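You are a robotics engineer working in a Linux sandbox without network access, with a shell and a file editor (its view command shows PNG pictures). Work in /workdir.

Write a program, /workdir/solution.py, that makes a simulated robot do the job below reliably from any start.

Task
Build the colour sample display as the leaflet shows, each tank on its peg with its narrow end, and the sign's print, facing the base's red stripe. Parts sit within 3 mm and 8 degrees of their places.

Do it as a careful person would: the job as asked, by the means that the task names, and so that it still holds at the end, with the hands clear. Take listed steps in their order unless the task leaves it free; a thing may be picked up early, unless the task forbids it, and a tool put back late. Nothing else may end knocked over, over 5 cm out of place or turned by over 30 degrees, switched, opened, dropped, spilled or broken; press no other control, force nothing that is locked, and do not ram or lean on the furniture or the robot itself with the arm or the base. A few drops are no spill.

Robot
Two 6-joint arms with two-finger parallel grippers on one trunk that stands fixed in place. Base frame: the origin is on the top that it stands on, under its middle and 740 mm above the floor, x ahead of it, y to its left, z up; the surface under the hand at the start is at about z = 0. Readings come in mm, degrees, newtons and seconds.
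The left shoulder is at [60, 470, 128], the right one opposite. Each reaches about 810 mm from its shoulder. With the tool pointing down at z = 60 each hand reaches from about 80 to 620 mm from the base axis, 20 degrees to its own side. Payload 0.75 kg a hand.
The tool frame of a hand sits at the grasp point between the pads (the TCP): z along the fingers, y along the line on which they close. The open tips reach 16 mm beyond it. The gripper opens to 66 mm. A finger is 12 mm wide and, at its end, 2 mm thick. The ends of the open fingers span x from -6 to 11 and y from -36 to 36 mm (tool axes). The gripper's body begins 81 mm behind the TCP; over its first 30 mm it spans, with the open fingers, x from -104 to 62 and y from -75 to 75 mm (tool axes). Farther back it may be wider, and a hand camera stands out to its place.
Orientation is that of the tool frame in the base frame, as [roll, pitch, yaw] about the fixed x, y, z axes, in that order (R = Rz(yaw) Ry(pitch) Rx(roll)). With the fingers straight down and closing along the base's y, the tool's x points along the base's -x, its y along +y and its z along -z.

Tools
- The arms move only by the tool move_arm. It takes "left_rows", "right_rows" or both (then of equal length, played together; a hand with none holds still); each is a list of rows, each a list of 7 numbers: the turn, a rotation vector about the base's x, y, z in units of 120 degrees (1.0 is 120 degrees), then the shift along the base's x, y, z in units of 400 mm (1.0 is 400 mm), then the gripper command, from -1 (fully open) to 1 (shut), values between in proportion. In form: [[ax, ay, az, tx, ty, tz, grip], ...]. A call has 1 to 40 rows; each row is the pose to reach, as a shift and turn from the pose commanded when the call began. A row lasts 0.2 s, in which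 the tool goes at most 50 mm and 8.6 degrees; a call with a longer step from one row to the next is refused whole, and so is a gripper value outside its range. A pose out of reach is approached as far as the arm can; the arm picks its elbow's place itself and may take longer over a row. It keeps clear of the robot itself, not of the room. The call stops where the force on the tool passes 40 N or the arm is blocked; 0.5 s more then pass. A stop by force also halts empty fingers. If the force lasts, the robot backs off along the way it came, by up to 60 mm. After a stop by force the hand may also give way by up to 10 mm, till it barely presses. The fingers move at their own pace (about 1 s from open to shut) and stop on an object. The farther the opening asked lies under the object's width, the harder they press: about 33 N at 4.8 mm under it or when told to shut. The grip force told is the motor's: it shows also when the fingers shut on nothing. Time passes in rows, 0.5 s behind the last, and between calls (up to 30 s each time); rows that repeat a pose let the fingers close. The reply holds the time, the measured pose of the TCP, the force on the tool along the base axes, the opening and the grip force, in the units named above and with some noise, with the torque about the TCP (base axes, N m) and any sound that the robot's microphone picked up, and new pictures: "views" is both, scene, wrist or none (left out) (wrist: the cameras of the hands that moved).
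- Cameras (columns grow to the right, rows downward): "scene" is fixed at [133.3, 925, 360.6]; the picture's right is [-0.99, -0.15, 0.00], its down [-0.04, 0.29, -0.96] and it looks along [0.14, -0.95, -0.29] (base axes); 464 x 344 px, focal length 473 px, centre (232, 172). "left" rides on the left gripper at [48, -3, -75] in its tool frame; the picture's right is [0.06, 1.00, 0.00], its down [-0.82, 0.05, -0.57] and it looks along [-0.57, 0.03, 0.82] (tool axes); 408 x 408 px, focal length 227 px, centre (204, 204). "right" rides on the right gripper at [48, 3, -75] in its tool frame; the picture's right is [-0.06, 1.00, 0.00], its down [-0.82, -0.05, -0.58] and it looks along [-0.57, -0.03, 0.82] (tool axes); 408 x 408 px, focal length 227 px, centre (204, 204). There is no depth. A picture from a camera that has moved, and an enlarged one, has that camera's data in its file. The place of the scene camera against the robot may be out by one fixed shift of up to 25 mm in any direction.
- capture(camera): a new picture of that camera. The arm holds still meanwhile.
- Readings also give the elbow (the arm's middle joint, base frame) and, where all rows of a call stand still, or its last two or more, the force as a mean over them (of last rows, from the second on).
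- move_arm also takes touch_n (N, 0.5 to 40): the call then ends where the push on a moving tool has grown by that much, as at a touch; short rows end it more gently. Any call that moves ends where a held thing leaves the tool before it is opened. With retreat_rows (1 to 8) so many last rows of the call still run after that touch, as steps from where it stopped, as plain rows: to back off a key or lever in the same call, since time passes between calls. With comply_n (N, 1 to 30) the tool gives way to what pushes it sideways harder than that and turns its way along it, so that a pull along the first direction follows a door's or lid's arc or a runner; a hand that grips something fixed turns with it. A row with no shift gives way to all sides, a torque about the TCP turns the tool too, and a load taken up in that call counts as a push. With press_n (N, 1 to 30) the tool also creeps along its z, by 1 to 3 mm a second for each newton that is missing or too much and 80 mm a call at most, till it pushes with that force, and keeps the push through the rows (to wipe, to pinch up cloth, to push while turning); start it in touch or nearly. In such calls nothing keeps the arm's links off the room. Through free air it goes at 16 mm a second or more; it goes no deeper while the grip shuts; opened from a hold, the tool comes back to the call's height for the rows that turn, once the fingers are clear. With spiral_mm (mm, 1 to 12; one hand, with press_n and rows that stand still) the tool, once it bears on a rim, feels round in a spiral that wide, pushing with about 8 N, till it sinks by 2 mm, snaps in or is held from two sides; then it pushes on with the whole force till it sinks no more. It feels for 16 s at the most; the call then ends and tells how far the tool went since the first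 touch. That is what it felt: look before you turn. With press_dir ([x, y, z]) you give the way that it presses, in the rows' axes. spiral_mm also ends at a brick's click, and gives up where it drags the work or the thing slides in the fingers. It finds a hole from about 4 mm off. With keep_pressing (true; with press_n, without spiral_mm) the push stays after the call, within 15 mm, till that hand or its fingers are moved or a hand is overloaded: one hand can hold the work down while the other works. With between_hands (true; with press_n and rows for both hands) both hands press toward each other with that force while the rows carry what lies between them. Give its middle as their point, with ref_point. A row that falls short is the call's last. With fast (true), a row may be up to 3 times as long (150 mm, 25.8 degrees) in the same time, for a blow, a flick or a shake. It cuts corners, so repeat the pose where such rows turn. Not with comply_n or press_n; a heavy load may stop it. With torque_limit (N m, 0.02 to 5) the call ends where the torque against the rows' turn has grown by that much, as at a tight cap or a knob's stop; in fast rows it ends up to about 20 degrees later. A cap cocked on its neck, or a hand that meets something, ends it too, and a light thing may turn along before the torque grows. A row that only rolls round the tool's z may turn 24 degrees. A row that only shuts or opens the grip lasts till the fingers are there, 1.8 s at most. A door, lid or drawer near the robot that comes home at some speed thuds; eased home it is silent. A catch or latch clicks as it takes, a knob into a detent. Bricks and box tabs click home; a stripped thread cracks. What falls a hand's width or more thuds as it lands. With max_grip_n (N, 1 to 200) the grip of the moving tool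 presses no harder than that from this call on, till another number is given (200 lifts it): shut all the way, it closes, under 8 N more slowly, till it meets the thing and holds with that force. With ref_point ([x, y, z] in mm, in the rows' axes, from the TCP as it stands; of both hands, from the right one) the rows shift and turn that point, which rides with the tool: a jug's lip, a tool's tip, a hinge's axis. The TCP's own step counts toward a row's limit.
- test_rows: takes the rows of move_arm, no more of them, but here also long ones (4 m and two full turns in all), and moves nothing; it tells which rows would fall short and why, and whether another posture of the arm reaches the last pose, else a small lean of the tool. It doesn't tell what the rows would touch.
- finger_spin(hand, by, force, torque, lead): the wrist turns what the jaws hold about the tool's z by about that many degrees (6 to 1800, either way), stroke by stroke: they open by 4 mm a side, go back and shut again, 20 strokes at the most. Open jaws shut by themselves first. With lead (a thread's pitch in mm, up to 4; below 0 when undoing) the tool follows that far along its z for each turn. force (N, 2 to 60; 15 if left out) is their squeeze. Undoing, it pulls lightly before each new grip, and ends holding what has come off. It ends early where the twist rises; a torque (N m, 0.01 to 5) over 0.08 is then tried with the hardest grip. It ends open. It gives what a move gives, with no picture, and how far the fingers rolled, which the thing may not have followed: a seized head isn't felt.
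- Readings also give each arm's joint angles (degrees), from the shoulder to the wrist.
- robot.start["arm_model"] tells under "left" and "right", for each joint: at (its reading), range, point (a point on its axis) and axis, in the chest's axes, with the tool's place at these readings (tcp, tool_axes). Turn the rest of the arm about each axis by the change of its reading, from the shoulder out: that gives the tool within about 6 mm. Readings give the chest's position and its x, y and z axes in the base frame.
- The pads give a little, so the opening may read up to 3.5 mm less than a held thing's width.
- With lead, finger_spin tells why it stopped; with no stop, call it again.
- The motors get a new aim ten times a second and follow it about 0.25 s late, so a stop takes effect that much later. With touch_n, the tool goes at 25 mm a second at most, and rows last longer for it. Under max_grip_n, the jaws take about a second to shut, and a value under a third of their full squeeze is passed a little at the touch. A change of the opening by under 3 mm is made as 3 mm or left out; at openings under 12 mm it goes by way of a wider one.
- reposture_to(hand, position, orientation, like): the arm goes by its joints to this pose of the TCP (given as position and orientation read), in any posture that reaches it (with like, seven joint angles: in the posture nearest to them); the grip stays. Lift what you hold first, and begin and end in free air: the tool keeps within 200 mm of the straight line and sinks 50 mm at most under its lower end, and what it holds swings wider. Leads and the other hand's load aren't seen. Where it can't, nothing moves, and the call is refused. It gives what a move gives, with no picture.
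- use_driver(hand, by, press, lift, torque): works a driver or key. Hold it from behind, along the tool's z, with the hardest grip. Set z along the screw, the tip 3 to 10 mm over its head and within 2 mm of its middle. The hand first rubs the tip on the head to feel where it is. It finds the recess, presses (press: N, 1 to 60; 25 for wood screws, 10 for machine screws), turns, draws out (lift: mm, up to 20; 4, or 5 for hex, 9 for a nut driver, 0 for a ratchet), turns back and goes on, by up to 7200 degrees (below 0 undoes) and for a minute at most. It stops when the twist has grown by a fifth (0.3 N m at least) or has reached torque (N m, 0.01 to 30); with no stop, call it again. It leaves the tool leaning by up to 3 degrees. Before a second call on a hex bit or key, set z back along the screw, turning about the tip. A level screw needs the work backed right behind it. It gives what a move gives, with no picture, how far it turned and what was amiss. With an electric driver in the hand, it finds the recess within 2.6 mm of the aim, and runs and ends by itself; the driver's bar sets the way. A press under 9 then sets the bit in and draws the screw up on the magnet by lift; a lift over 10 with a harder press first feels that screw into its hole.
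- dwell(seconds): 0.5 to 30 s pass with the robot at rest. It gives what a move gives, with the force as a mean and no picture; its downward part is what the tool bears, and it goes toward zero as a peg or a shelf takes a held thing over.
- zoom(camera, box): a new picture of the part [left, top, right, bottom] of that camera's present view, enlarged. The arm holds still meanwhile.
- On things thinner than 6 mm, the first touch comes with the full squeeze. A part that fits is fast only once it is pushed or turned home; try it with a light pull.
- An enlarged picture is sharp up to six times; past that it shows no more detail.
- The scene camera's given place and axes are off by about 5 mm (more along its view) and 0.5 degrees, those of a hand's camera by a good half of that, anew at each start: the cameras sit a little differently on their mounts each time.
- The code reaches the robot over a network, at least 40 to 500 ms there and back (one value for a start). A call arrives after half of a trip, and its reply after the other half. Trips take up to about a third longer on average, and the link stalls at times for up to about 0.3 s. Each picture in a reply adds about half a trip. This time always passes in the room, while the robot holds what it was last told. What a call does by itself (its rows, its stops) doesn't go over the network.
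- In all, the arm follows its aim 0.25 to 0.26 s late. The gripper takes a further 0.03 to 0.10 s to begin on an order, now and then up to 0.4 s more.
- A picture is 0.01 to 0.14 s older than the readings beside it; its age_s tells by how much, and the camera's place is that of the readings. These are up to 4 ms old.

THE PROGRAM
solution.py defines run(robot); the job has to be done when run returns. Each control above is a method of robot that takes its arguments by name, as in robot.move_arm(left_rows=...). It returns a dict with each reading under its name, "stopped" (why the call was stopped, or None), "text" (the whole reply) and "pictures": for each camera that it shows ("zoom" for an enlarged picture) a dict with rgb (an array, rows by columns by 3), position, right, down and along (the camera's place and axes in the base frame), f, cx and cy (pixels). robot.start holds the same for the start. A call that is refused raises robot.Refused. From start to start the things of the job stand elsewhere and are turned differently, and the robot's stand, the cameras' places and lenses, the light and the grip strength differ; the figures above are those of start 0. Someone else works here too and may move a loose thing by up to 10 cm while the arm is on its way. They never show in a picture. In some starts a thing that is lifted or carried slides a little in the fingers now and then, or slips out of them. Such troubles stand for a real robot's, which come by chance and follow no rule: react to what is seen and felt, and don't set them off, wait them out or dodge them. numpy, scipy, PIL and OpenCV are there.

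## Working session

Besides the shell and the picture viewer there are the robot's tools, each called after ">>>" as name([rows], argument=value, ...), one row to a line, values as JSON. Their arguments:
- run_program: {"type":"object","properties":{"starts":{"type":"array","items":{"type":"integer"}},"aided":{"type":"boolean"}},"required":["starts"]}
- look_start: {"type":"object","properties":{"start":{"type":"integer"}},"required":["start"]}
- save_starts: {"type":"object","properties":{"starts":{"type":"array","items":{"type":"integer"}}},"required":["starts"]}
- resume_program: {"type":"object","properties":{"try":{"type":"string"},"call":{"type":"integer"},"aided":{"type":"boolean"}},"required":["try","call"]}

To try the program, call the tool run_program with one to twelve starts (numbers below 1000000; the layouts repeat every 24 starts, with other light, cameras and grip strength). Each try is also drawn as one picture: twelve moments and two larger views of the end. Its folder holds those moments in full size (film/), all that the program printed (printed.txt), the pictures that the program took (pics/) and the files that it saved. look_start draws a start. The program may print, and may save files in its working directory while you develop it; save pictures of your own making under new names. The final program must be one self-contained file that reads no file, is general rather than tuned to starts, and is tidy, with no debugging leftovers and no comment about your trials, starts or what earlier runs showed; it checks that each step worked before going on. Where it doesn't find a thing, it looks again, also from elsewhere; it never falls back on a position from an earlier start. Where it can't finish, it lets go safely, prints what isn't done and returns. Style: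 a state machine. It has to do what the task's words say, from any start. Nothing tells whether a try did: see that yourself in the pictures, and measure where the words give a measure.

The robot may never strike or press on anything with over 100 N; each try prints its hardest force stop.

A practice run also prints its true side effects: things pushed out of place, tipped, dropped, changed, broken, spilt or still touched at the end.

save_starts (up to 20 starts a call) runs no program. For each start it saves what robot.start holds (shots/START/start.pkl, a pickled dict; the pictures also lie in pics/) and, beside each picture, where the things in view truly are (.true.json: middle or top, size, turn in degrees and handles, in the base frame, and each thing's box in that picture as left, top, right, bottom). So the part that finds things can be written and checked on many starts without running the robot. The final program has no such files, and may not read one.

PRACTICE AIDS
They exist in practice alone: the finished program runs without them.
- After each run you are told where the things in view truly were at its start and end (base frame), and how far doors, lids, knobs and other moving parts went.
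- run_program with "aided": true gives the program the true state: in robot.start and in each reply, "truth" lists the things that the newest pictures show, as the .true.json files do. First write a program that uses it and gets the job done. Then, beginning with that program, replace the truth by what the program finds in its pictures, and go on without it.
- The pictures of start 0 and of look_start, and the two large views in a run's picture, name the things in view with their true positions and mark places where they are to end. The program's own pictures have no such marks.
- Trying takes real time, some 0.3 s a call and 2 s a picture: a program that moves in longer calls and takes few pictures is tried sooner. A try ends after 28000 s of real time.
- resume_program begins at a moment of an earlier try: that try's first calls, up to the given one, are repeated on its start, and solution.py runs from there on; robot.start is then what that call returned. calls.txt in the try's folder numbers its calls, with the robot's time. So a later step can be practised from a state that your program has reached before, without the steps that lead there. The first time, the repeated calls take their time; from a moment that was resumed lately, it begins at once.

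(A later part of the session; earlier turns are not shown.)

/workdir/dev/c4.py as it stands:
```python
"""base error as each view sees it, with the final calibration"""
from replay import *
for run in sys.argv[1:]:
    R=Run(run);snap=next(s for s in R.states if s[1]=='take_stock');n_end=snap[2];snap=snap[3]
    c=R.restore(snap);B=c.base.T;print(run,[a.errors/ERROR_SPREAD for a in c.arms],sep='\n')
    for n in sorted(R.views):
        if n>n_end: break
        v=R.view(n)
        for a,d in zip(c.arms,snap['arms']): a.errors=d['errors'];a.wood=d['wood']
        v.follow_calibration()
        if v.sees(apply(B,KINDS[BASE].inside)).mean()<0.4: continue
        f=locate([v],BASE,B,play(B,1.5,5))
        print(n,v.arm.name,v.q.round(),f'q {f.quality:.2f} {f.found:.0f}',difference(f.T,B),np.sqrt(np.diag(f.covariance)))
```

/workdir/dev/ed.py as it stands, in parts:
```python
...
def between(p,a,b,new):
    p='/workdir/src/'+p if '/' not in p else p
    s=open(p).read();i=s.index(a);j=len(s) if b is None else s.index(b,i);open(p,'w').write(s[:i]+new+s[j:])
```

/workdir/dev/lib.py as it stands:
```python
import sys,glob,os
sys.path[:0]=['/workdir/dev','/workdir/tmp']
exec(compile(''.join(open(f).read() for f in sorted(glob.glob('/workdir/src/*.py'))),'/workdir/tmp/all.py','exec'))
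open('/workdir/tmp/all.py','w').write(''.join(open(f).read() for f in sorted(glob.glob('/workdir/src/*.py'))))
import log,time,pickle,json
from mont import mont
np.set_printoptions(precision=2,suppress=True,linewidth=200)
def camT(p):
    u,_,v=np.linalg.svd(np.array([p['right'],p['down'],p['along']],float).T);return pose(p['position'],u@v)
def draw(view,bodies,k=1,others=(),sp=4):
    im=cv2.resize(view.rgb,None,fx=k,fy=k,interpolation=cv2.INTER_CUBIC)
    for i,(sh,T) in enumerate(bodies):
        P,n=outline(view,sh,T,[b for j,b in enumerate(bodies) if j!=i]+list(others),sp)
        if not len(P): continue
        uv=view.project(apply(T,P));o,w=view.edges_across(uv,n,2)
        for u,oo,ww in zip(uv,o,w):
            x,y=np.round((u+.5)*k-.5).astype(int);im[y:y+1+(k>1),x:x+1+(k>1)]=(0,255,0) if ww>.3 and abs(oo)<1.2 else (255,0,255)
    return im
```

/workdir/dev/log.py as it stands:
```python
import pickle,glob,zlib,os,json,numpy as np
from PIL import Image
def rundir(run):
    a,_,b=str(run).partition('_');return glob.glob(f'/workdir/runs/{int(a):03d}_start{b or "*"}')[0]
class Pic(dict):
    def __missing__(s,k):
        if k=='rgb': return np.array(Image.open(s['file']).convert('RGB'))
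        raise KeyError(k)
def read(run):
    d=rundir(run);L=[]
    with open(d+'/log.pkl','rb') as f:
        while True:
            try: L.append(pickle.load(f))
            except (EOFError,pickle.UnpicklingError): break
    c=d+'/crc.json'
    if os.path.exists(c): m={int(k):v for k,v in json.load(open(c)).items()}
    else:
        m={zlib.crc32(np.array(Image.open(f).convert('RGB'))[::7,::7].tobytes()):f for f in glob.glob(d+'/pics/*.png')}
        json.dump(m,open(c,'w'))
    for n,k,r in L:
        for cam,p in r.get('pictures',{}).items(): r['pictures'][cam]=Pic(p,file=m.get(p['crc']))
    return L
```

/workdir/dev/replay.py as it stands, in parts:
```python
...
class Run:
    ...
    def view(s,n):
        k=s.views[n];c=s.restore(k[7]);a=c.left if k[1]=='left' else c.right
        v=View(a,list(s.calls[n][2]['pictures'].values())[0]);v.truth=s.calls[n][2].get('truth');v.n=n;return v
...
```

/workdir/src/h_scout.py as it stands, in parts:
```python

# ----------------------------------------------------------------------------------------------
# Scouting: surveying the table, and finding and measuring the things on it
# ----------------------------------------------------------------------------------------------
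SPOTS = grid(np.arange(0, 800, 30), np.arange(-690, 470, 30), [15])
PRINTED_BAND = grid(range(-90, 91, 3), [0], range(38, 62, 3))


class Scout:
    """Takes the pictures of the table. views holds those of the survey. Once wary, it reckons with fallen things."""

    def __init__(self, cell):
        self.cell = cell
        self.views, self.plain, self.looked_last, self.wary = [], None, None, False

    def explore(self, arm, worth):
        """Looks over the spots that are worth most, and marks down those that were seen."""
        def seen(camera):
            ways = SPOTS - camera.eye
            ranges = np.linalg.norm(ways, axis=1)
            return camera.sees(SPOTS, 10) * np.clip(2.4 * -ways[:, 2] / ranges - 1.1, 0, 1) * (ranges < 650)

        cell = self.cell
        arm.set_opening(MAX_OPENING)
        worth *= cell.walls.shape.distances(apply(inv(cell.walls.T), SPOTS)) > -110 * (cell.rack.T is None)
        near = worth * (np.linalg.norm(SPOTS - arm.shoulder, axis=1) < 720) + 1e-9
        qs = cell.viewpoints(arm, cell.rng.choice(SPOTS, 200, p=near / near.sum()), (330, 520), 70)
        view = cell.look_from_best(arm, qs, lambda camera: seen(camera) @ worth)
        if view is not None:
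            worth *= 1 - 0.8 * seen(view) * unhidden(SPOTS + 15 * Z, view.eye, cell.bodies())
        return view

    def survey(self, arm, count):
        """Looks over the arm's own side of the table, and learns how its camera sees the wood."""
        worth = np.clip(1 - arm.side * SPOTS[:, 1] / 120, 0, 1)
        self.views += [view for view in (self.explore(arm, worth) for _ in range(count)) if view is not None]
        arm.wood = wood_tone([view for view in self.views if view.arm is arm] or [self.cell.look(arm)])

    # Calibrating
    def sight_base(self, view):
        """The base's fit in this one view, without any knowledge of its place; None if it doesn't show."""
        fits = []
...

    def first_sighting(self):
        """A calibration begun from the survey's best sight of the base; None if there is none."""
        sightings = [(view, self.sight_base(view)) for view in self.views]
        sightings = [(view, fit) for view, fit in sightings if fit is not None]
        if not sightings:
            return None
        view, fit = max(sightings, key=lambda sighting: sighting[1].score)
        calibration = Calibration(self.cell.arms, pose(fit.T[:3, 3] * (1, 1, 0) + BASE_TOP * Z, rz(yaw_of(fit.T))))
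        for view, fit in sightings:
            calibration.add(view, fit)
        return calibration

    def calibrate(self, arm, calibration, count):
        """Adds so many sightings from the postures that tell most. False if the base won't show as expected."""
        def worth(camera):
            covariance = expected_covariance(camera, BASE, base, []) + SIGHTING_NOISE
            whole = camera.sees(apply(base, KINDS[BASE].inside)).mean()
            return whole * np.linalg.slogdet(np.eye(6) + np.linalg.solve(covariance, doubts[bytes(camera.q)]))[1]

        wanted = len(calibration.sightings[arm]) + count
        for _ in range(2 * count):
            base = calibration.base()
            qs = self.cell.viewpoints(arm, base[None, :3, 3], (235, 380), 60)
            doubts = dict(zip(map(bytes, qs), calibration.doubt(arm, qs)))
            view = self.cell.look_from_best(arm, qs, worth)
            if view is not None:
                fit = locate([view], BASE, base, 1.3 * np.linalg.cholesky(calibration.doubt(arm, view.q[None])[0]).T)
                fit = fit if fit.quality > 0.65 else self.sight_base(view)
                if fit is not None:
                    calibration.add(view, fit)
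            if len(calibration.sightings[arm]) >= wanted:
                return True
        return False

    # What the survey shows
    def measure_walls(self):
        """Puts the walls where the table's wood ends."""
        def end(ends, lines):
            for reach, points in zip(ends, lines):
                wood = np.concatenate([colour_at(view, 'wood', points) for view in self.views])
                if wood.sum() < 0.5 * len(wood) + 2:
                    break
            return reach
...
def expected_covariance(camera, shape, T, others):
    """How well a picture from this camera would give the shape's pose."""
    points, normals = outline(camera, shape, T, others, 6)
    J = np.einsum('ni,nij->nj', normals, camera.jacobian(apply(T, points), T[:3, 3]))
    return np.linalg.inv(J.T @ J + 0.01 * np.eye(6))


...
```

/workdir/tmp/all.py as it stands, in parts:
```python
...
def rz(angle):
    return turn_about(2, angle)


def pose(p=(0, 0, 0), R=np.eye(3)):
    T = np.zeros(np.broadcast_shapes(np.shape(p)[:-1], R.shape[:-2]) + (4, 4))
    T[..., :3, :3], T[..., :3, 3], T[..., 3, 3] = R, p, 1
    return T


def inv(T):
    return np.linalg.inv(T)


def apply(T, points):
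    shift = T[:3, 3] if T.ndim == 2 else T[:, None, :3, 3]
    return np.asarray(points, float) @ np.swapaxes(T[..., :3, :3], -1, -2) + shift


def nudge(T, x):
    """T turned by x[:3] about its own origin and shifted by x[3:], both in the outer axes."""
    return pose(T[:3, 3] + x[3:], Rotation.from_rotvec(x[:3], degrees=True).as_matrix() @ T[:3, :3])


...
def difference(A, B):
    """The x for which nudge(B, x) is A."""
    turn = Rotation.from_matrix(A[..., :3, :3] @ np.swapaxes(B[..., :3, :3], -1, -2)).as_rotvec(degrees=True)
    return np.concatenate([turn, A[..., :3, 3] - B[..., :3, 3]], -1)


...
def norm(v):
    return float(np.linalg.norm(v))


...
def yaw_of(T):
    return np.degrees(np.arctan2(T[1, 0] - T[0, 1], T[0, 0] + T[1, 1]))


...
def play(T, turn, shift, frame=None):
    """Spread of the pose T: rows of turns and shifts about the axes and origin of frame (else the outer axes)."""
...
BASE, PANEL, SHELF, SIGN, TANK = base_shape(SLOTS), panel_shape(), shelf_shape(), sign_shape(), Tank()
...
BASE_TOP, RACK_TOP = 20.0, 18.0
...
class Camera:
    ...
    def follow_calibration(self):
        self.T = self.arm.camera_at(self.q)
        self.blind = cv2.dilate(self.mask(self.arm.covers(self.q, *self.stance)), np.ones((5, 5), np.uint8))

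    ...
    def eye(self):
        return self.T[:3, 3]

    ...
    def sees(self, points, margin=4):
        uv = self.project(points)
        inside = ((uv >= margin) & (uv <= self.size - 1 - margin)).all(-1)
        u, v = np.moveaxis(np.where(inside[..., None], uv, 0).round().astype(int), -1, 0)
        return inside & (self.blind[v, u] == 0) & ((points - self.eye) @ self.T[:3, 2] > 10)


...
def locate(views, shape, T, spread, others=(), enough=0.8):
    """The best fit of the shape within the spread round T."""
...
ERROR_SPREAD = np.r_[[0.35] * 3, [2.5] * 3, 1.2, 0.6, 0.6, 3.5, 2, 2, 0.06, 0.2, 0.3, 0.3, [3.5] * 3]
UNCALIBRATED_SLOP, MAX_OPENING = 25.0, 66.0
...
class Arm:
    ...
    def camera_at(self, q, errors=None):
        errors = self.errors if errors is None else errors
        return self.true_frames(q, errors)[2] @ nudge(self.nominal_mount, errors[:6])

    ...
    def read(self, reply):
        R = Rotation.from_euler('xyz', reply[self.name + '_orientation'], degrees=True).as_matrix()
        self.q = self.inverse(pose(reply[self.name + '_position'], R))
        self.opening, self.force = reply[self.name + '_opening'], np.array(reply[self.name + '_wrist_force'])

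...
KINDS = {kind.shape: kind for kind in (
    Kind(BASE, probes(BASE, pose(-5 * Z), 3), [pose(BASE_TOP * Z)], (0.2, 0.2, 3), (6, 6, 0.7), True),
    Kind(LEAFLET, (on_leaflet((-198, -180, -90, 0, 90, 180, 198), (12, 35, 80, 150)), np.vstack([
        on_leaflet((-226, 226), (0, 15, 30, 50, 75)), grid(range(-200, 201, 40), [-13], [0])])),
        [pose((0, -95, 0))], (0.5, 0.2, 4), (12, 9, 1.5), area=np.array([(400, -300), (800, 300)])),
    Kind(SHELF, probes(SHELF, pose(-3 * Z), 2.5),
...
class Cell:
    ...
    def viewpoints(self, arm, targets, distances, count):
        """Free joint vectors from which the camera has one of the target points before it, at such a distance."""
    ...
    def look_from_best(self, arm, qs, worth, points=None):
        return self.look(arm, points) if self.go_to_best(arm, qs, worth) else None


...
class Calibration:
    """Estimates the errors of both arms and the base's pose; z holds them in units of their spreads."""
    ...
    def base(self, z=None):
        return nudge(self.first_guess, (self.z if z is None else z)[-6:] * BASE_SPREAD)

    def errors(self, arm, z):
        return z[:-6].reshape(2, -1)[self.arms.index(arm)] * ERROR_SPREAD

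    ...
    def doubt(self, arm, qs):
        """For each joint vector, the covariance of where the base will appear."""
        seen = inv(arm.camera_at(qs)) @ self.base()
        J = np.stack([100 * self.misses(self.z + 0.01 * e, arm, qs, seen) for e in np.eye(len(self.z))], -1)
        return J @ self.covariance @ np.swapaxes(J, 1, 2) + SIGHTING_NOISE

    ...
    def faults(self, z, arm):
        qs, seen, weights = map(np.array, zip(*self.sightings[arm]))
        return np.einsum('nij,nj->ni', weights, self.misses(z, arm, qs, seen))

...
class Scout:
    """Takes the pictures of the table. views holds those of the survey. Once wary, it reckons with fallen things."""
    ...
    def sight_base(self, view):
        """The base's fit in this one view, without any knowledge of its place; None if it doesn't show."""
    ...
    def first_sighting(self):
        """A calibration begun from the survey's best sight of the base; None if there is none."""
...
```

```bash
cd /workdir/dev; head -30 ../runs/018_start4/trace.txt; python3 c4.py 18_4; cat fake.py | head -40; cat rec.py
```

```text
[0 0s] == survey 
[25 41s] == calibrate 
[54 131s]  calibrated right True 11 [298.8 -23.   20. ] y-82.9 t0.1
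[74 172s]  calibrated left True 11 [297.9 -22.4  20. ] y-82.8 t0.1
[74 172s] == take_stock 
[74 172s]  walls [ 785. -630.]
[74 172s]  identify leaflet [574.4  -9.5   0.9] y-89.4 t0.1 3.3s
[74 172s] == find_rack 
[74 172s]  identify stock [317.2 347.5  17.7] y-86.4 t1.3 2.3s
[78 188s]  recognise stock True [317.1 346.4  18.5] y-86.8 t0.4 d [-0.9 -0.3 -0.4 -0.2 -1.1  0.8] q [0.81, 0.51] 1.4s
[78 188s]  identify shelf [ 391.8 -222.4   22.2] y1.9 t4.2 0.9s
[78 188s]  identify shelf [409.7 225.8  25.1] y-175.6 t0.4 1.2s
[78 188s]  identify blue tank [ 353.9 -389.3   -0. ] y-18.3 t0.0 5.4s
[78 188s]  identify purple tank [ 566.4 -355.8    0. ] y-84.9 t0.0 1.2s
[78 188s]  identify red tank [ 509.5 -411.7   -0. ] y80.6 t0.0 1.6s
[78 188s]  identify orange tank [ 434.9 -327.4   -0. ] y-70.2 t0.0 1.3s
[78 188s]  identify yellow tank [ 302.  -489.1    0. ] y-166.9 t0.0 1.3s
[78 188s]  identify green tank [ 278.7 -308.5    0. ] y136.3 t0.0 6.8s
[78 188s]  identify black tank [ 197.9 -399.1   -0. ] y-13.7 t0.0 6.4s
[78 188s]  identify white tank [ 468.4 -109.9   -0. ] y-129.0 t0.0 8.2s
[78 188s] == find_part side panel
[80 222s]  recognise side panel True [325.5 344.8  20.4] y-86.9 t0.4 d [-0.5 -0.1 -0.1 -0.5 -2.1  1.9] q [0.85] 0.1s
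[80 222s]  plan ('2.0', 'left', 'D', 6, array([ 0.,  2., 51.]), 'lean 0', 'goal [292.5  91.8  19.7]') 0.3s
[80 222s] == pick side panel
[83 225s]  recognise side panel True [325.4 343.8  20.5] y-86.6 t0.8 d [ 0.  -0.4  0.2 -0.2 -1.1  0. ] q [0.92] 0.0s
[86 230s]   settle 2 steps, off 1.2 F 2.3
[87 230s]   closed 5.2
[89 234s]  plan ('0.8', 'left', 'D', 6, array([ 0. ,  2.4, 52. ]), 'lean 0', 'goal [292.5  91.8  19.7]') 0.1s
[89 234s] == seat side panel
[92 241s]   observer True 1.7s
18_4
[array([ 0.46, -1.43, -0.02, -1.27, -0.08, -1.52, -1.04, -0.43,  0.24,  0.67,  0.64,  0.2 , -0.05, -0.18, -0.09, -0.38,  0.23,  0.2 ,  0.04]), array([ 1.46, -2.08,  0.08,  1.71,  0.35,  2.54, -0.44,  0.02, -0.25,  0.85, -0.11,  0.68, -0.1 , -4.22, -0.72,  0.42, -0.23, -0.21,  0.27])]
2 left [ 41.   7.  58.  29. 107. 107.] q 0.93 225 [ 0.06 -0.08 -0.1   0.07 -0.11 -0.39] [0.42 0.62 0.15 0.3  0.39 1.04]
4 left [ 18.  13.  61.  31.  83. 125.] q 0.87 145 [ 0.22 -0.23 -0.03 -0.26 -0.83  0.55] [0.61 0.56 0.35 0.63 2.38 1.84]
9 left [ 38.   6.  49.  28. 111. 145.] q 0.79 148 [-0.52  0.32 -0.02  0.34 -0.39  0.2 ] [0.89 1.4  0.23 0.43 0.49 1.64]
11 left [ 31.   9.  62.  26. 114.  93.] q 0.80 138 [ 0.52  0.33 -0.12  0.8  -0.72  0.95] [0.82 1.17 0.19 0.33 0.43 1.62]
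15 right [ 24.   3.  74.  22. 114.  86.] q 0.87 149 [-0.81 -0.35 -0.12  0.22 -0.78  4.18] [0.76 1.09 0.25 0.37 0.32 1.29]
17 right [ 13. -18.  95.  32.  92. 102.] q 0.91 167 [-0.42  0.18 -0.09 -1.13  4.31 -8.14] [0.76 0.95 0.19 0.37 0.61 1.22]
21 right [ 36.  28.  32.  32. 109.  93.] q 0.89 200 [-0.75  0.01 -0.27 -2.17  2.78 -8.8 ] [0.52 0.65 0.18 0.42 0.52 1.05]
23 right [ 26. -18.  78.   3.  93. 152.] q 0.83 159 [-0.1   0.5   0.02 -3.81  1.43 -8.16] [0.4  1.01 0.26 0.39 0.63 1.34]
27 right [ 83.  -7. 118. -47.  46.  65.] q 0.89 223 [ 0.25 -0.63 -0.11  2.38  7.15 -4.43] [0.21 0.15 0.19 0.32 0.18 0.35]
29 right [  34.   27.   54.   30.  103. -158.] q 0.88 251 [ 0.12  0.34 -0.2  -6.09  5.65 -7.14] [0.22 0.33 0.15 0.31 0.2  0.6 ]
31 right [  25.   42.   48.   45.  108. -139.] q 0.89 273 [ 0.39  0.53 -0.55 -6.99  7.82 -4.92] [0.13 0.18 0.14 0.49 0.28 0.46]
33 right [  12.    5.  108.   52.   80. -142.] q 0.85 201 [ 0.53  0.37 -0.75 -5.56  9.65 -6.07] [0.13 0.29 0.2  0.36 0.59 0.45]
35 right [  84.   -4.  100.  -29.   68. -134.] q 0.82 289 [-0.06  0.68  0.27  0.16  4.55 -6.4 ] [0.41 0.27 0.12 0.17 0.4  0.41]
38 right [  82.   35.   54.  -28.  100. -144.] q 0.94 302 [-0.09  0.75  0.01  1.63  1.34 -7.11] [0.33 0.26 0.06 0.13 0.31 0.46]
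42 right [  88.    0.  109.  -41.   58. -114.] q 0.81 324 [ 1.63  0.76  0.62  0.59 -1.72 -2.48] [0.41 0.29 0.09 0.15 0.46 0.3 ]
46 right [   6.   -5.  128.   61.   74. -106.] q 0.84 183 [ 0.08  0.06 -0.83 -5.28  8.23 -6.52] [0.13 0.29 0.2  0.31 0.61 0.32]
48 right [ 15. -27. 135.  54.  62. -90.] q 0.91 189 [ 0.26 -0.48 -0.84  0.93  8.96 -4.86] [0.17 0.34 0.17 0.21 0.63 0.5 ]
50 right [  12.  -35.  155.   71.   55. -103.] q 0.89 222 [ 0.23 -0.11 -0.71 -0.45  8.02 -6.14] [0.17 0.19 0.17 0.31 0.85 0.52]
52 right [  13.  -12.  141.   72.   61. -130.] q 0.89 199 [-0.08  0.23 -1.09 -5.3   7.17 -8.74] [0.1  0.18 0.14 0.22 0.48 0.24]
54 right [ 38.  36.  51.  28. 102.  55.] q 0.89 269 [-0.41 -0.5  -0.29 -3.12  5.14 -8.29] [0.19 0.35 0.11 0.18 0.27 0.32]
56 left [  31.   11.  101.   50.   66. -138.] q 0.89 278 [-0.13  0.25 -0.01  0.19  0.15 -0.52] [0.12 0.21 0.14 0.2  0.24 0.31]
60 left [ 80.  -7. 123. -43.  28. -89.] q 0.95 328 [0.13 0.22 0.12 0.26 0.   0.84] [0.1  0.3  0.08 0.12 0.14 0.3 ]
63 left [100. -30. 152. -83.  38. 106.] q 0.93 248 [-0.06 -0.22  0.04  1.13 -1.25 -0.74] [0.12 0.16 0.15 0.53 0.6  0.45]
65 left [ 68. -31. 132.  -5.  31.  43.] q 0.92 245 [-0.08 -0.23 -0.07  0.6  -0.06 -0.42] [0.16 0.3  0.14 0.29 0.46 0.6 ]
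67 left [  18.   16.  100.   57.   79. -140.] q 0.91 253 [-0.18  0.21  0.1  -0.52 -0.78 -0.64] [0.12 0.16 0.15 0.38 0.61 0.41]
69 left [  33.   40.   46.   41.  101. -137.] q 0.92 246 [-0.01 -0.02 -0.04 -0.92 -0.1  -0.16] [0.24 0.15 0.15 0.46 0.19 0.52]
71 left [  40.   38.   56.   37.   92. -121.] q 0.84 274 [-0.08 -0.24 -0.1   0.11 -0.23 -0.24] [0.16 0.12 0.13 0.27 0.13 0.27]
74 left [ 92. -18. 125. -49.  45. -74.] q 0.91 306 [ 0.17  0.37  0.02 -0.57  0.43  0.32] [0.15 0.31 0.11 0.21 0.21 0.55]
"""kinematic stand-in robot for offline checks"""
from lib import *
class Fake:
    class Refused(Exception): pass
    def __init__(s,start=0):
        s.start=pickle.load(open(f'/workdir/shots/{start}/start.pkl','rb'));s.r={k:v for k,v in s.start.items()};s.calls=0;s.rows=0
        s.arms={n:Arm(s,n) for n in('left','right')};s.cmd={n:a.forward(a.aim) for n,a in s.arms.items()}
    def move_arm(s,**k):
        s.calls+=1
        for n,a in s.arms.items():
            if n+'_rows' in k:
                rows=np.array(k[n+'_rows']);s.rows+=len(rows);assert len(rows)<=40
                Ts=[s.cmd[n]]+[nudge(s.cmd[n],r[:6]*([120]*3+[400]*3)) for r in rows]
                for A,B in zip(Ts,Ts[1:]): d=difference(A,B);assert norm(d[:3])<8.6 and norm(d[3:])<50,d
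                s.cmd[n]=Ts[-1];q=a.inverse(Ts[-1]);a.q=q+SAG*a.loads(q);T=a.forward(a.q)
                s.r[n+'_position']=T[:3,3];s.r[n+'_orientation']=Rotation.from_matrix(T[:3,:3]).as_euler('xyz',degrees=True);s.r[n+'_opening']=33*(1-rows[-1][6])
        return dict(s.r,stopped=None)
    def capture(s,camera):
        a=s.arms[camera];T=a.forward(a.q)@a.nominal_mount
        return {'pictures':{camera:dict(s.start['pictures'][camera],position=T[:3,3],right=T[:3,0],down=T[:3,1],along=T[:3,2])}}
    def note(s,*a): pass
def mkview(c,p,name,opening=66,other_q=None,other_opening=66):
    a=c.left if name=='left' else c.right
    a.q=a.inverse(camT(p)@inv(a.nominal_mount));a.opening=opening
    if other_q is not None: a.other.q,a.other.opening=other_q,other_opening
    return View(a,p)
def truth(L,which=0):
    """every thing listed in the log (first sighting of each)"""
    out={}
    for n,k,r in L:
        tr=r.get('truth') or []
        for t in (tr['things'] if isinstance(tr,dict) else tr):
            key=t['name']+str(np.round(np.array(t['centre'])/8))
            out.setdefault(key,t)
    return list(out.values())
def views_of(L,c):
    V=[];p=None
    for n,k,r in L:
        if n in('capture','zoom'): p=list(r['pictures'].values())[0];tr=r.get('truth')
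        if n=='note' and k[0]=='view':
class Recorder:
    """development only: logs every call"""
    def __init__(s, robot):
        s._r = robot; s.start = robot.start; s.Refused = robot.Refused
        s._f = open('log.pkl', 'wb'); s._put('start', {}, robot.start)
    def _put(s, name, kw, r):
        import pickle, zlib
        d = dict(r)
        d['pictures'] = {c: {**{k: v for k, v in p.items() if k != 'rgb'}, 'crc': zlib.crc32(p['rgb'][::7, ::7].tobytes())} for c, p in r.get('pictures', {}).items()}
        pickle.dump((name, kw, d), s._f); s._f.flush()
    def note(s, *a):
        import pickle
        pickle.dump(('note', a, {}), s._f); s._f.flush()
    def __getattr__(s, name):
        def call(**kw):
            r = getattr(s._r, name)(**kw); s._put(name, kw, r); return r
        return call
```

```bash
cd /workdir/dev; cat lib.py | head -40; cat > c5.py <<'E'
"""replays the calibration of a run"""
from replay import *
import pickle,os
def sightings(run):
    f=f'../tmp/sight_{run}.pkl'
    R=Run(run)
    snap=next(s for s in R.states if s[1]=='take_stock');n_end=snap[2];snap=snap[3]
    n_cal=next(s for s in R.states if s[1]=='calibrate')[2]
    return R,snap,n_cal,n_end
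if __name__=='__main__':
  for run in sys.argv[1:]:
    R,snap,n_cal,n_end=sightings(run);c=R.cell
    sc=Scout(c)
    sc.views=[R.view(n) for n in sorted(R.views) if n<=n_cal]
    for a,d in zip(c.arms,snap['arms']): a.wood=d['wood']
    add=Calibration.add
    def add2(s,v,f):
        add(s,v,f);a=v.arm
        print(v.n,a.name,f'q {f.quality:.2f}',len(s.sightings[a]),np.linalg.norm(s.faults(s.z,a),axis=1).round(1),f'|z| {norm(s.z):.1f}',s.base()[:3,3], f.T[:3,3],f'{yaw_of(f.T):.1f}')
    Calibration.add=add2
    cal=sc.first_sighting()
    for n in sorted(R.views):
        if n_cal<n<=n_end:
            v=R.view(n);a=v.arm
            for b,d in zip(c.arms,snap['arms']): b.errors=cal.errors(b,cal.z);b.wood=d['wood']
            v.follow_calibration();base=cal.base()
            fit=locate([v],BASE,base,1.3*np.linalg.cholesky(cal.doubt(a,v.q[None])[0]).T)
            if fit.quality<=0.65: print('  low',n,fit.quality);fit=sc.sight_base(v)
            if fit is not None: cal.add(v,fit)
    Calibration.add=add
    print(cal.z.round(1))
E
python3 c5.py 18_4
```

```text
import sys,glob,os
sys.path[:0]=['/workdir/dev','/workdir/tmp']
exec(compile(''.join(open(f).read() for f in sorted(glob.glob('/workdir/src/*.py'))),'/workdir/tmp/all.py','exec'))
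open('/workdir/tmp/all.py','w').write(''.join(open(f).read() for f in sorted(glob.glob('/workdir/src/*.py'))))
import log,time,pickle,json
from mont import mont
np.set_printoptions(precision=2,suppress=True,linewidth=200)
def camT(p):
    u,_,v=np.linalg.svd(np.array([p['right'],p['down'],p['along']],float).T);return pose(p['position'],u@v)
def draw(view,bodies,k=1,others=(),sp=4):
    im=cv2.resize(view.rgb,None,fx=k,fy=k,interpolation=cv2.INTER_CUBIC)
    for i,(sh,T) in enumerate(bodies):
        P,n=outline(view,sh,T,[b for j,b in enumerate(bodies) if j!=i]+list(others),sp)
        if not len(P): continue
        uv=view.project(apply(T,P));o,w=view.edges_across(uv,n,2)
        for u,oo,ww in zip(uv,o,w):
            x,y=np.round((u+.5)*k-.5).astype(int);im[y:y+1+(k>1),x:x+1+(k>1)]=(0,255,0) if ww>.3 and abs(oo)<1.2 else (255,0,255)
    return im
2 left q 0.92 1 [0.4] |z| 0.9 [289.46 -33.03  19.97] [306.7  -30.28  13.29] -83.0
4 left q 0.88 2 [0.5 1.5] |z| 1.8 [282.49 -26.5   19.98] [310.15 -21.8    7.37] -82.9
9 left q 0.81 3 [0.5 1.5 1.4] |z| 2.3 [282.45 -28.71  19.98] [313.91 -33.46  14.76] -82.5
11 left q 0.82 3 [0.5 1.5 1.4] |z| 2.3 [282.45 -28.71  19.98] [311.74 -21.45  30.54] -82.9
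15 right q 0.86 1 [0.8] |z| 3.1 [303.08 -25.19  20.02] [307.58 -40.16  18.17] -81.8
17 right q 0.66 2 [2.3 3.9] |z| 14.4 [271.89 -32.48  19.99] [310.41 -75.42  13.77] -82.4
21 right q 0.85 2 [2.3 3.9] |z| 14.4 [271.9  -32.48  19.99] [320.16 -31.22  17.84] -81.5
23 right q 0.84 2 [2.  2.1] |z| 5.0 [305.53 -17.43  20.02] [308.71 -48.85  -0.11] -82.6
27 right q 0.72 3 [5.5 2.3 1.1] |z| 5.8 [296.96 -25.18  20.06] [274.04  -2.68  23.05] -79.7
29 right q 0.90 4 [8.9 3.2 0.5 2.3] |z| 7.5 [294.36 -25.15  19.99] [294.91 -24.38   7.65] -83.6
31 right q 0.89 5 [9.4 2.9 1.1 4.  3.1] |z| 7.6 [295.85 -25.76  20.03] [291.46 -24.42  21.27] -83.4
33 right q 0.71 6 [10.4  2.5  1.8  4.5  2.9  1.8] |z| 6.9 [296.67 -23.68  20.01] [292.27 -26.15  18.66] -83.1
35 right q 0.81 6 [1.7 4.  2.6 1.2 3.6 2.9] |z| 5.2 [296.62 -22.91  19.99] [301.75 -22.05  20.47] -83.0
38 right q 0.94 7 [1.7 5.1 2.9 1.3 4.5 2.6 3.2] |z| 5.0 [296.84 -22.29  19.98] [298.44 -21.38  21.8 ] -83.3
42 right q 0.92 8 [1.7 6.3 2.6 1.5 5.2 1.2 3.  2.5] |z| 4.6 [297.24 -22.06  19.97] [297.13 -21.92  18.47] -82.9
46 right q 0.83 9 [1.8 7.3 2.1 1.5 6.  1.2 2.9 2.5 2.9] |z| 4.8 [296.86 -20.44  19.97] [294.46 -20.57  20.68] -83.0
48 right q 0.85 10 [1.7 8.  2.1 1.4 6.  1.2 2.9 2.2 2.8 1.3] |z| 4.7 [296.9  -20.36  19.97] [297.28 -19.65  19.99] -83.2
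50 right q 0.93 11 [1.7 9.  2.  1.3 6.3 1.3 2.9 1.9 2.  1.3 2.1] |z| 4.6 [296.84 -20.09  19.97] [296.18 -19.55  19.57] -83.2
52 right q 0.87 12 [1.6 9.7 1.9 1.3 6.7 1.6 2.9 1.9 1.8 1.1 1.7 1.7] |z| 4.5 [296.91 -19.9   19.96] [295.86 -20.05  19.33] -83.3
54 right q 0.89 13 [ 1.5 10.6  1.4  2.   6.9  1.5  2.6  1.4  1.9  0.9  1.7  1.6  1.6] |z| 4.5 [297.22 -19.54  19.95] [297.9  -19.89  18.72] -83.1
56 left q 0.90 4 [0.6 1.5 1.5 0.4] |z| 4.6 [296.92 -20.24  19.92] [299.82 -21.72  21.24] -82.9
60 left q 0.95 5 [1.  1.5 1.5 0.8 0.7] |z| 4.7 [296.49 -20.68  19.93] [298.93 -20.55  21.53] -82.8
63 left q 0.93 6 [0.9 1.5 1.5 1.  0.9 0.7] |z| 4.7 [296.47 -20.62  19.93] [296.45 -21.41  19.8 ] -83.0
65 left q 0.91 7 [0.9 1.6 1.5 1.3 1.2 0.7 0.9] |z| 4.8 [296.46 -20.61  19.94] [297.13 -20.04  19.54] -83.0
67 left q 0.92 8 [0.9 1.6 1.5 1.3 1.3 0.7 1.  0.7] |z| 4.8 [296.37 -20.63  19.93] [295.97 -20.77  19.98] -82.9
69 left q 0.92 9 [1.2 1.6 1.6 1.6 1.3 0.5 0.9 0.7 1.7] |z| 4.8 [296.28 -20.18  19.95] [295.19 -20.75  20.01] -83.0
71 left q 0.85 10 [1.1 1.7 1.6 1.7 1.5 0.5 1.  0.8 1.8 2.2] |z| 4.8 [296.31 -20.2   19.94] [296.32 -20.55  19.58] -83.0
74 left q 0.91 11 [0.9 1.9 1.6 1.8 1.9 0.7 1.2 1.  1.7 2.3 1.3] |z| 4.7 [296.41 -20.12  19.95] [295.49 -19.75  19.25] -83.0
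[ 0.5 -1.4 -0.  -1.3 -0.  -1.5 -0.9 -0.3  0.3  0.7  0.6  0.2 -0.  -0.3  0.  -0.3  0.1  0.9  0.3  1.  -0.9  0.1  1.5  0.1  0.1 -0.4  0.7 -1.6  0.9  0.1  0.8 -1.2 -0.3 -0.8 -1.1 -0.1 -0.9  0.4 -0.2
 -0.1  0.  -0.1  0.1 -0.1]
```

```bash
cd /workdir; cat dev/ed.py; cat dev/build.py; ls runs | tr '\n' ' '; cp -r src tmp/src_ctx8
cat > dev/e1.py <<'E'
from ed import *
open('src/g_calibrate.py','w').write('''

# ----------------------------------------------------------------------------------------------
# Calibration: the base, seen from many postures, shows how the cameras and joints differ from their readings
# ----------------------------------------------------------------------------------------------
BASE_SPREAD = np.array([0.1, 0.1, 30, 100, 100, 0.5])
SIGHTING_NOISE = np.diag([0.07] * 3 + [0.35] * 3) ** 2
STRAY_FAULT = 5.0
Sighting = collections.namedtuple('Sighting', 'seen weight score')


class Calibration:
    """Estimates the errors of both arms and the base's pose; z holds them in units of their spreads."""

    def __init__(self, arms, base):
        self.arms, self.first_guess = arms, base
        self.z = np.zeros(2 * len(ERROR_SPREAD) + 6)
        self.covariance = np.eye(len(self.z))
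        self.sightings, self.faults = {}, {}

    def base(self, z=None):
        return nudge(self.first_guess, (self.z if z is None else z)[-6:] * BASE_SPREAD)

    def errors(self, arm, z):
        return z[:-6].reshape(2, -1)[self.arms.index(arm)] * ERROR_SPREAD

    def misses(self, arm, qs, seen):
        """How far the base, so seen at these joint vectors, is off its pose, and how that changes with z."""
        here, *near = (difference(arm.camera_at(qs, self.errors(arm, z)) @ seen, self.base(z))
                       for z in self.z + 0.01 * np.eye(len(self.z) + 1, len(self.z), -1))
        return here, 100 * np.stack(near - here, -1)

    def doubt(self, arm, qs):
        """For each joint vector, the covariance of where the base will appear."""
        J = self.misses(arm, qs, inv(arm.camera_at(qs)) @ self.base())[1]
        return J @ self.covariance @ np.swapaxes(J, 1, 2) + SIGHTING_NOISE

    def add(self, view, fit):
        """Takes in a sighting of the base, unless that view has given a better one."""
        if view not in self.sightings or fit.score > self.sightings[view].score:
            weight = np.linalg.cholesky(np.linalg.inv(fit.covariance + SIGHTING_NOISE)).T
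            self.sightings[view] = Sighting(inv(view.T) @ fit.T, weight, fit.score)

    def agreement(self, arm):
        """By how many the arm's sightings that fit in outnumber its stray ones."""
        return sum(1 if fault < STRAY_FAULT else -1 for view, fault in self.faults.items() if view.arm is arm)

    def solve(self):
        """Finds the z that most sightings agree on."""
        def settled(z, scales):
            for scale in scales:
                trust = 1 / (1 + (np.linalg.norm(faults + J @ (z - self.z), axis=1) / scale) ** 2) ** 2
                hessian = np.einsum('n,nki,nkj->ij', trust, J, J) + np.eye(len(z))
                z = np.linalg.solve(hessian, np.einsum('n,nki,nk->i', trust, J, J @ self.z - faults))
            sizes = np.linalg.norm(faults + J @ (z - self.z), axis=1)
            return (sizes ** 2 / (1 + (sizes / scales[-1]) ** 2)).sum() + z @ z, z, hessian, sizes

        groups = {arm: [view for view in self.sightings if view.arm is arm] for arm in self.arms}
        views = sum(groups.values(), [])
        weights = np.array([self.sightings[view].weight for view in views])
        for _ in range(3):
            faults, J = map(np.concatenate, zip(*(
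                self.misses(arm, [view.q for view in own], [self.sightings[view].seen for view in own])
                for arm, own in groups.items() if own)))
            faults, J = np.einsum('nij,nj->ni', weights, faults), weights @ J
            _, self.z, hessian, sizes = min((settled(self.z, np.geomspace(first, 1.2 * STRAY_FAULT, 12))
                                             for first in (1.2 * STRAY_FAULT, 100)), key=lambda result: result[0])
        self.covariance, self.faults = np.linalg.inv(hessian), dict(zip(views, sizes))
        for arm in self.arms:
            arm.errors = self.errors(arm, self.z)
            arm.slop = UNCALIBRATED_SLOP * np.clip(1 - self.agreement(arm) / 4, 0, 1)
''')
between('src/h_scout.py','    def first_sighting(self):','    # What the survey shows','''    def first_sighting(self):
        """A calibration begun from the survey's sights of the base; None if there are none."""
        fits = {view: fit for view in self.views for fit in [self.sight_base(view)] if fit is not None}
        if not fits:
            return None
        T = max(fits.values(), key=lambda fit: fit.score).T
        calibration = Calibration(self.cell.arms, pose(T[:3, 3] * (1, 1, 0) + BASE_TOP * Z, rz(yaw_of(T))))
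        for view, fit in fits.items():
            calibration.add(view, fit)
        calibration.solve()
        return calibration

    def sight_again(self, view, calibration):
        """Looks for the base where the calibration has it, and anywhere else if it doesn't show well there."""
        view.follow_calibration()
        spread = 1.3 * np.linalg.cholesky(calibration.doubt(view.arm, view.q[None])[0]).T
        fits = [locate([view], BASE, calibration.base(), spread)]
        if fits[0].quality < 0.8 and view not in calibration.sightings:
            fits.append(self.sight_base(view))
        for fit in fits:
            if fit is not None and fit.quality > 0.65:
                calibration.add(view, fit)

    def calibrate(self, arm, calibration, count):
        """Adds sightings from the postures that tell most, till so many agree. False if they won't."""
        def worth(camera):
            covariance = expected_covariance(camera, BASE, base, []) + SIGHTING_NOISE
            whole = camera.sees(apply(base, KINDS[BASE].inside)).mean()
            return whole * np.linalg.slogdet(np.eye(6) + np.linalg.solve(covariance, doubts[bytes(camera.q)]))[1]

        for turn in range(1, 3 * count):
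            base = calibration.base()
            qs = self.cell.viewpoints(arm, base[None, :3, 3], (235, 380), 60)
            doubts = dict(zip(map(bytes, qs), calibration.doubt(arm, qs))) if len(qs) else {}
            view = self.cell.look_from_best(arm, qs, worth)
            if view is not None:
                self.sight_again(view, calibration)
                calibration.solve()
            if turn % 4 == 0:
                for view in [view for view in calibration.sightings if view.arm is arm]:
                    self.sight_again(view, calibration)
                calibration.solve()
            if turn >= count and calibration.agreement(arm) >= count:
                return True
        return False

''')
E
python3 -c "import sys;sys.path.insert(0,'dev');exec(open('dev/e1.py').read())"; sed -n 40,100p src/h_scout.py
```

```text
def sub(p,a,b,n=1):
    p='/workdir/src/'+p if '/' not in p else p
    s=open(p).read();assert a in s,(p,a);open(p,'w').write(s.replace(a,b,n))
def between(p,a,b,new):
    p='/workdir/src/'+p if '/' not in p else p
    s=open(p).read();i=s.index(a);j=len(s) if b is None else s.index(b,i);open(p,'w').write(s[:i]+new+s[j:])
import sys,glob
src=''.join(open(f).read() for f in sorted(glob.glob('/workdir/src/*.py')))
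if len(sys.argv)>1:
    src+='\n\n'+open('/workdir/dev/rec.py').read()+''.join('\n\n'+open(a).read() for a in sys.argv[1:])
open('/workdir/solution.py','w').write(src)
002_start1 004_start0 005_start0 006_start0 006_start24 007_start0 008_start0 009_start0 010_start0 010_start1 010_start2 010_start3 010_start4 010_start5 011_start0 011_start1 011_start10 011_start11 011_start2 011_start3 011_start4 011_start5 011_start6 011_start7 011_start8 011_start9 012_start12 012_start13 012_start14 012_start15 012_start16 012_start17 012_start18 012_start19 012_start20 012_start21 012_start22 012_start23 013_start0 014_start0 014_start1 014_start2 014_start3 014_start4 014_start5 014_start6 014_start7 015_start6 016_start10 016_start11 016_start12 016_start13 016_start14 016_start15 016_start16 016_start17 016_start18 016_start19 016_start8 016_start9 017_start0 017_start10 017_start13 017_start17 017_start18 017_start2 018_start0 018_start1 018_start2 018_start20 018_start21 018_start22 018_start23 018_start3 018_start4 018_start5 018_start6 018_start7     # Calibrating
    def sight_base(self, view):
        """The base's fit in this one view, without any knowledge of its place; None if it doesn't show."""
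        fits = []
        for contrast, T in hunt([view], KINDS[BASE], 'black', [], self.cell.rng)[:2]:
            for guess in (T, T @ HALF_TURN):
                stripe = apply(guess, grid(range(-110, 111, 20), range(-95, -60, 4), [0]))
                if contrast > 0.3 and share_of(view, 'red', stripe) > 0.12:
                    fits.append(locate([view], BASE, guess, play(guess, (2.5, 2.5, 4), 9)))
        best = max(fits, key=lambda fit: fit.score, default=None)
        return best if best is not None and best.quality > 0.65 and best.found > 80 else None

    def first_sighting(self):
        """A calibration begun from the survey's sights of the base; None if there are none."""
        fits = {view: fit for view in self.views for fit in [self.sight_base(view)] if fit is not None}
        if not fits:
            return None
        T = max(fits.values(), key=lambda fit: fit.score).T
        calibration = Calibration(self.cell.arms, pose(T[:3, 3] * (1, 1, 0) + BASE_TOP * Z, rz(yaw_of(T))))
        for view, fit in fits.items():
            calibration.add(view, fit)
        calibration.solve()
        return calibration

    def sight_again(self, view, calibration):
        """Looks for the base where the calibration has it, and anywhere else if it doesn't show well there."""
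        view.follow_calibration()
        spread = 1.3 * np.linalg.cholesky(calibration.doubt(view.arm, view.q[None])[0]).T
        fits = [locate([view], BASE, calibration.base(), spread)]
        if fits[0].quality < 0.8 and view not in calibration.sightings:
            fits.append(self.sight_base(view))
        for fit in fits:
            if fit is not None and fit.quality > 0.65:
                calibration.add(view, fit)

    def calibrate(self, arm, calibration, count):
        """Adds sightings from the postures that tell most, till so many agree. False if they won't."""
        def worth(camera):
            covariance = expected_covariance(camera, BASE, base, []) + SIGHTING_NOISE
            whole = camera.sees(apply(base, KINDS[BASE].inside)).mean()
            return whole * np.linalg.slogdet(np.eye(6) + np.linalg.solve(covariance, doubts[bytes(camera.q)]))[1]

        for turn in range(1, 3 * count):
            base = calibration.base()
            qs = self.cell.viewpoints(arm, base[None, :3, 3], (235, 380), 60)
            doubts = dict(zip(map(bytes, qs), calibration.doubt(arm, qs))) if len(qs) else {}
            view = self.cell.look_from_best(arm, qs, worth)
            if view is not None:
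                self.sight_again(view, calibration)
                calibration.solve()
            if turn % 4 == 0:
                for view in [view for view in calibration.sightings if view.arm is arm]:
                    self.sight_again(view, calibration)
                calibration.solve()
            if turn >= count and calibration.agreement(arm) >= count:
                return True
        return False

    # What the survey shows
    def measure_walls(self):
        """Puts the walls where the table's wood ends."""
```

```bash
cd /workdir/dev; cat > c5.py <<'E'
"""replays the calibration of a run"""
from replay import *
verbose='-v' in sys.argv
for run in [a for a in sys.argv[1:] if a[0]!='-']:
    R=Run(run);snap=next(s for s in R.states if s[1]=='take_stock');n_end=snap[2];snap=snap[3]
    n_cal=next(s for s in R.states if s[1]=='calibrate')[2];c=R.cell
    V=[R.view(n) for n in sorted(R.views) if n<=n_end]
    for a,d in zip(c.arms,snap['arms']): a.wood=d['wood'];a.errors=0*a.errors
    for v in V: v.follow_calibration()
    sc=Scout(c);sc.views=[v for v in V if v.n<=n_cal];t=time.process_time()
    cal=sc.first_sighting();turn=collections.Counter()
    for v in V:
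        if v.n>n_cal:
            sc.sight_again(v,cal);cal.solve();turn[v.arm]+=1
            if turn[v.arm]%4==0:
                for w in [w for w in cal.sightings if w.arm is v.arm]: sc.sight_again(w,cal)
                cal.solve()
            if verbose: print(v.n,v.arm.name,cal.agreement(v.arm),np.array([f for w,f in cal.faults.items() if w.arm is v.arm]).round(1),f'|z| {norm(cal.z):.1f}',cal.base()[:3,3])
    t=time.process_time()-t
    B=cal.base();out=[]
    for a in c.arms:
        d=[]
        for v in V:
            if v.arm is a and v.n>n_cal:
                v.follow_calibration();f=locate([v],BASE,B,play(B,1.5,5),enough=.95);d.append(norm(difference(f.T,B)[3:]))
        out.append(f'{a.name} agree {cal.agreement(a)}/{sum(w.arm is a for w in cal.faults)} miss med {np.median(d):.1f} max {max(d):.1f}')
    old=[norm(((a.errors-d['errors'])/ERROR_SPREAD)) for a,d in zip(c.arms,snap['arms'])]
    print(run,*out,f'|z| {norm(cal.z):.1f} maxz {abs(cal.z).max():.1f} vs old',np.array(old),f'{t:.0f}s',flush=True)
E
python3 c5.py 18_4 -v
```

```text
27 right -1 [16.7 53.1 11.7  0.8  0.4] |z| 3.3 [298.57 -21.71  19.98]
29 right 0 [20.4 52.6 14.   0.5  0.5  0.6] |z| 3.4 [297.05 -22.01  19.96]
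31 right 1 [20.8 53.6 14.   0.8  0.2  0.9  0.9] |z| 3.7 [297.62 -21.51  19.97]
33 right 8 [0.6 0.9 0.9 1.  0.6 0.8 0.8 1.1] |z| 3.9 [297.39 -20.59  19.97]
35 right 9 [0.7 0.8 1.1 1.1 1.3 0.7 0.9 1.1 1. ] |z| 3.8 [297.41 -20.46  19.97]
38 right 10 [0.7 2.2 1.7 1.3 1.5 1.4 1.  1.1 0.7 2.9] |z| 3.8 [297.46 -20.03  19.96]
42 right 11 [0.7 2.5 1.8 1.3 1.9 1.4 1.  1.2 1.  2.3 1.5] |z| 3.8 [297.32 -20.02  19.96]
46 right 12 [0.7 2.1 1.7 0.6 1.9 1.1 0.9 1.7 1.  1.8 1.4 1.3] |z| 3.8 [297.36 -19.75  19.96]
48 right 13 [0.7 2.  1.6 0.6 2.  1.1 0.9 1.6 1.  1.9 1.4 1.3 0.6] |z| 3.8 [297.36 -19.75  19.96]
50 right 14 [0.8 2.1 1.6 0.6 2.  1.1 0.9 1.8 1.  1.8 1.5 1.  0.6 1. ] |z| 3.8 [297.35 -19.65  19.96]
52 right 15 [0.9 1.9 1.7 0.6 2.1 1.2 0.9 1.9 1.1 1.8 1.5 1.1 0.5 1.  1.1] |z| 3.8 [297.34 -19.66  19.96]
54 right 16 [1.  1.9 1.9 0.8 1.6 1.2 0.6 1.9 1.2 1.8 1.4 1.  0.6 1.  1.1 0.9] |z| 3.8 [297.22 -19.82  19.97]
56 left 3 [ 0.6  1.5  1.5 26.7  0.4] |z| 3.9 [296.93 -20.39  19.94]
60 left 4 [ 0.9  1.4  1.6 27.   0.8  0.6] |z| 4.1 [296.48 -20.79  19.95]
63 left 5 [ 0.8  1.5  1.5 26.9  1.1  0.8  0.8] |z| 4.0 [296.49 -20.75  19.96]
65 left 6 [ 0.6  1.5  1.5 26.7  1.   0.9  0.7  0.8] |z| 4.0 [296.46 -20.75  19.96]
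67 left 7 [ 0.6  1.5  1.5 26.9  0.9  1.   0.7  0.9  0.6] |z| 4.0 [296.38 -20.76  19.96]
69 left 8 [ 0.9  1.5  1.6 27.   1.3  1.   0.6  0.9  0.6  1.7] |z| 4.1 [296.3  -20.36  19.97]
71 left 9 [ 0.9  1.6  1.6 27.2  1.4  1.2  0.6  0.9  0.7  1.8  2.3] |z| 4.1 [296.31 -20.36  19.97]
74 left 10 [ 0.8  1.8  1.5 27.   1.6  1.8  0.6  1.1  0.6  1.6  2.3  1.2] |z| 4.1 [296.39 -20.28  19.97]
18_4 left agree 10/12 miss med 0.8 max 1.9 right agree 16/16 miss med 0.7 max 1.3 |z| 4.1 maxz 1.5 vs old [0.78 5.45] 35s
```

```bash
cd /workdir/dev; (python3 c5.py 16_8 16_9 16_10 16_11 16_12 16_13 16_14 16_15 16_16 16_17 16_18 16_19 > ../tmp/c5a.txt 2>&1 &); python3 c5.py 18_0 18_1 18_2 18_3 18_5 18_6 18_7 18_20 18_21 18_22 18_23 > ../tmp/c5b.txt 2>&1; sleep 30; cat ../tmp/c5a.txt ../tmp/c5b.txt
```

```text
16_8 left agree 10/12 miss med 0.7 max 1.7 right agree 9/9 miss med 0.6 max 1.3 |z| 4.2 maxz 2.1 vs old [0.21 0.17] 43s
16_9 left agree 9/11 miss med 0.8 max 1.9 right agree 11/11 miss med 0.8 max 1.0 |z| 4.7 maxz 1.5 vs old [0.29 0.86] 24s
16_10 left agree 13/13 miss med 0.7 max 2.5 right agree 12/12 miss med 0.8 max 1.4 |z| 4.0 maxz 2.4 vs old [0.51 0.69] 28s
16_11 left agree 13/13 miss med 0.6 max 2.4 right agree 10/10 miss med 0.7 max 0.9 |z| 4.7 maxz 2.2 vs old [0.47 0.19] 22s
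16_12 left agree 11/11 miss med 0.8 max 1.8 right agree 11/11 miss med 0.5 max 1.1 |z| 3.4 maxz 1.7 vs old [0.14 0.07] 20s
16_13 left agree 12/12 miss med 0.6 max 1.4 right agree 9/9 miss med 0.4 max 1.1 |z| 2.4 maxz 1.2 vs old [1.85 0.54] 24s
16_14 left agree 13/13 miss med 0.7 max 1.5 right agree 12/12 miss med 0.6 max 1.7 |z| 3.7 maxz 1.9 vs old [0.08 0.16] 24s
16_15 left agree 12/12 miss med 0.6 max 0.7 right agree 8/10 miss med 0.4 max 3.7 |z| 4.2 maxz 1.8 vs old [0.12 0.8 ] 26s
16_16 left agree 13/13 miss med 1.6 max 3.0 right agree 9/11 miss med 0.7 max 1.2 |z| 3.3 maxz 1.3 vs old [0.23 0.91] 25s
16_17 left agree 11/13 miss med 0.8 max 1.2 right agree 11/11 miss med 0.8 max 1.2 |z| 3.8 maxz 2.0 vs old [0.18 0.37] 34s
16_18 left agree 10/14 miss med 1.1 max 2.3 right agree 12/12 miss med 0.4 max 1.2 |z| 3.6 maxz 1.5 vs old [0.06 0.1 ] 39s
16_19 left agree 11/11 miss med 1.1 max 2.9 right agree 10/10 miss med 0.7 max 2.1 |z| 3.7 maxz 1.2 vs old [0.29 0.19] 25s
18_0 left agree 12/12 miss med 0.5 max 1.3 right agree 9/9 miss med 0.4 max 1.1 |z| 4.2 maxz 2.6 vs old [0.89 4.11] 26s
18_1 left agree 12/12 miss med 0.6 max 2.1 right agree 11/11 miss med 0.4 max 1.0 |z| 2.6 maxz 1.4 vs old [0.13 0.13] 26s
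18_2 left agree 10/12 miss med 0.5 max 2.1 right agree 10/12 miss med 0.5 max 1.9 |z| 3.3 maxz 1.2 vs old [0.34 0.37] 28s
18_3 left agree 8/10 miss med 0.8 max 2.8 right agree 9/11 miss med 0.9 max 1.3 |z| 4.2 maxz 1.8 vs old [0.45 0.68] 24s
18_5 left agree 13/13 miss med 0.6 max 1.3 right agree 10/10 miss med 1.2 max 2.5 |z| 3.5 maxz 1.3 vs old [0.8  0.35] 26s
18_6 left agree 10/12 miss med 0.8 max 1.1 right agree 11/11 miss med 0.4 max 1.3 |z| 4.2 maxz 2.2 vs old [0.18 0.24] 21s
18_7 left agree 8/10 miss med 0.9 max 1.2 right agree 10/10 miss med 0.6 max 2.1 |z| 4.7 maxz 1.7 vs old [0.58 0.37] 23s
18_20 left agree 11/11 miss med 0.6 max 1.2 right agree 10/10 miss med 1.1 max 1.6 |z| 3.7 maxz 2.0 vs old [0.09 0.19] 22s
18_21 left agree 13/13 miss med 0.4 max 0.7 right agree 10/10 miss med 0.9 max 1.3 |z| 4.0 maxz 1.6 vs old [0.22 0.49] 41s
18_22 left agree 12/12 miss med 0.7 max 1.5 right agree 8/8 miss med 0.9 max 2.1 |z| 3.6 maxz 1.8 vs old [0.3  0.87] 41s
18_23 left agree 12/14 miss med 0.6 max 2.4 right agree 9/11 miss med 0.7 max 1.5 |z| 6.2 maxz 2.6 vs old [0.51 0.82] 31s
```

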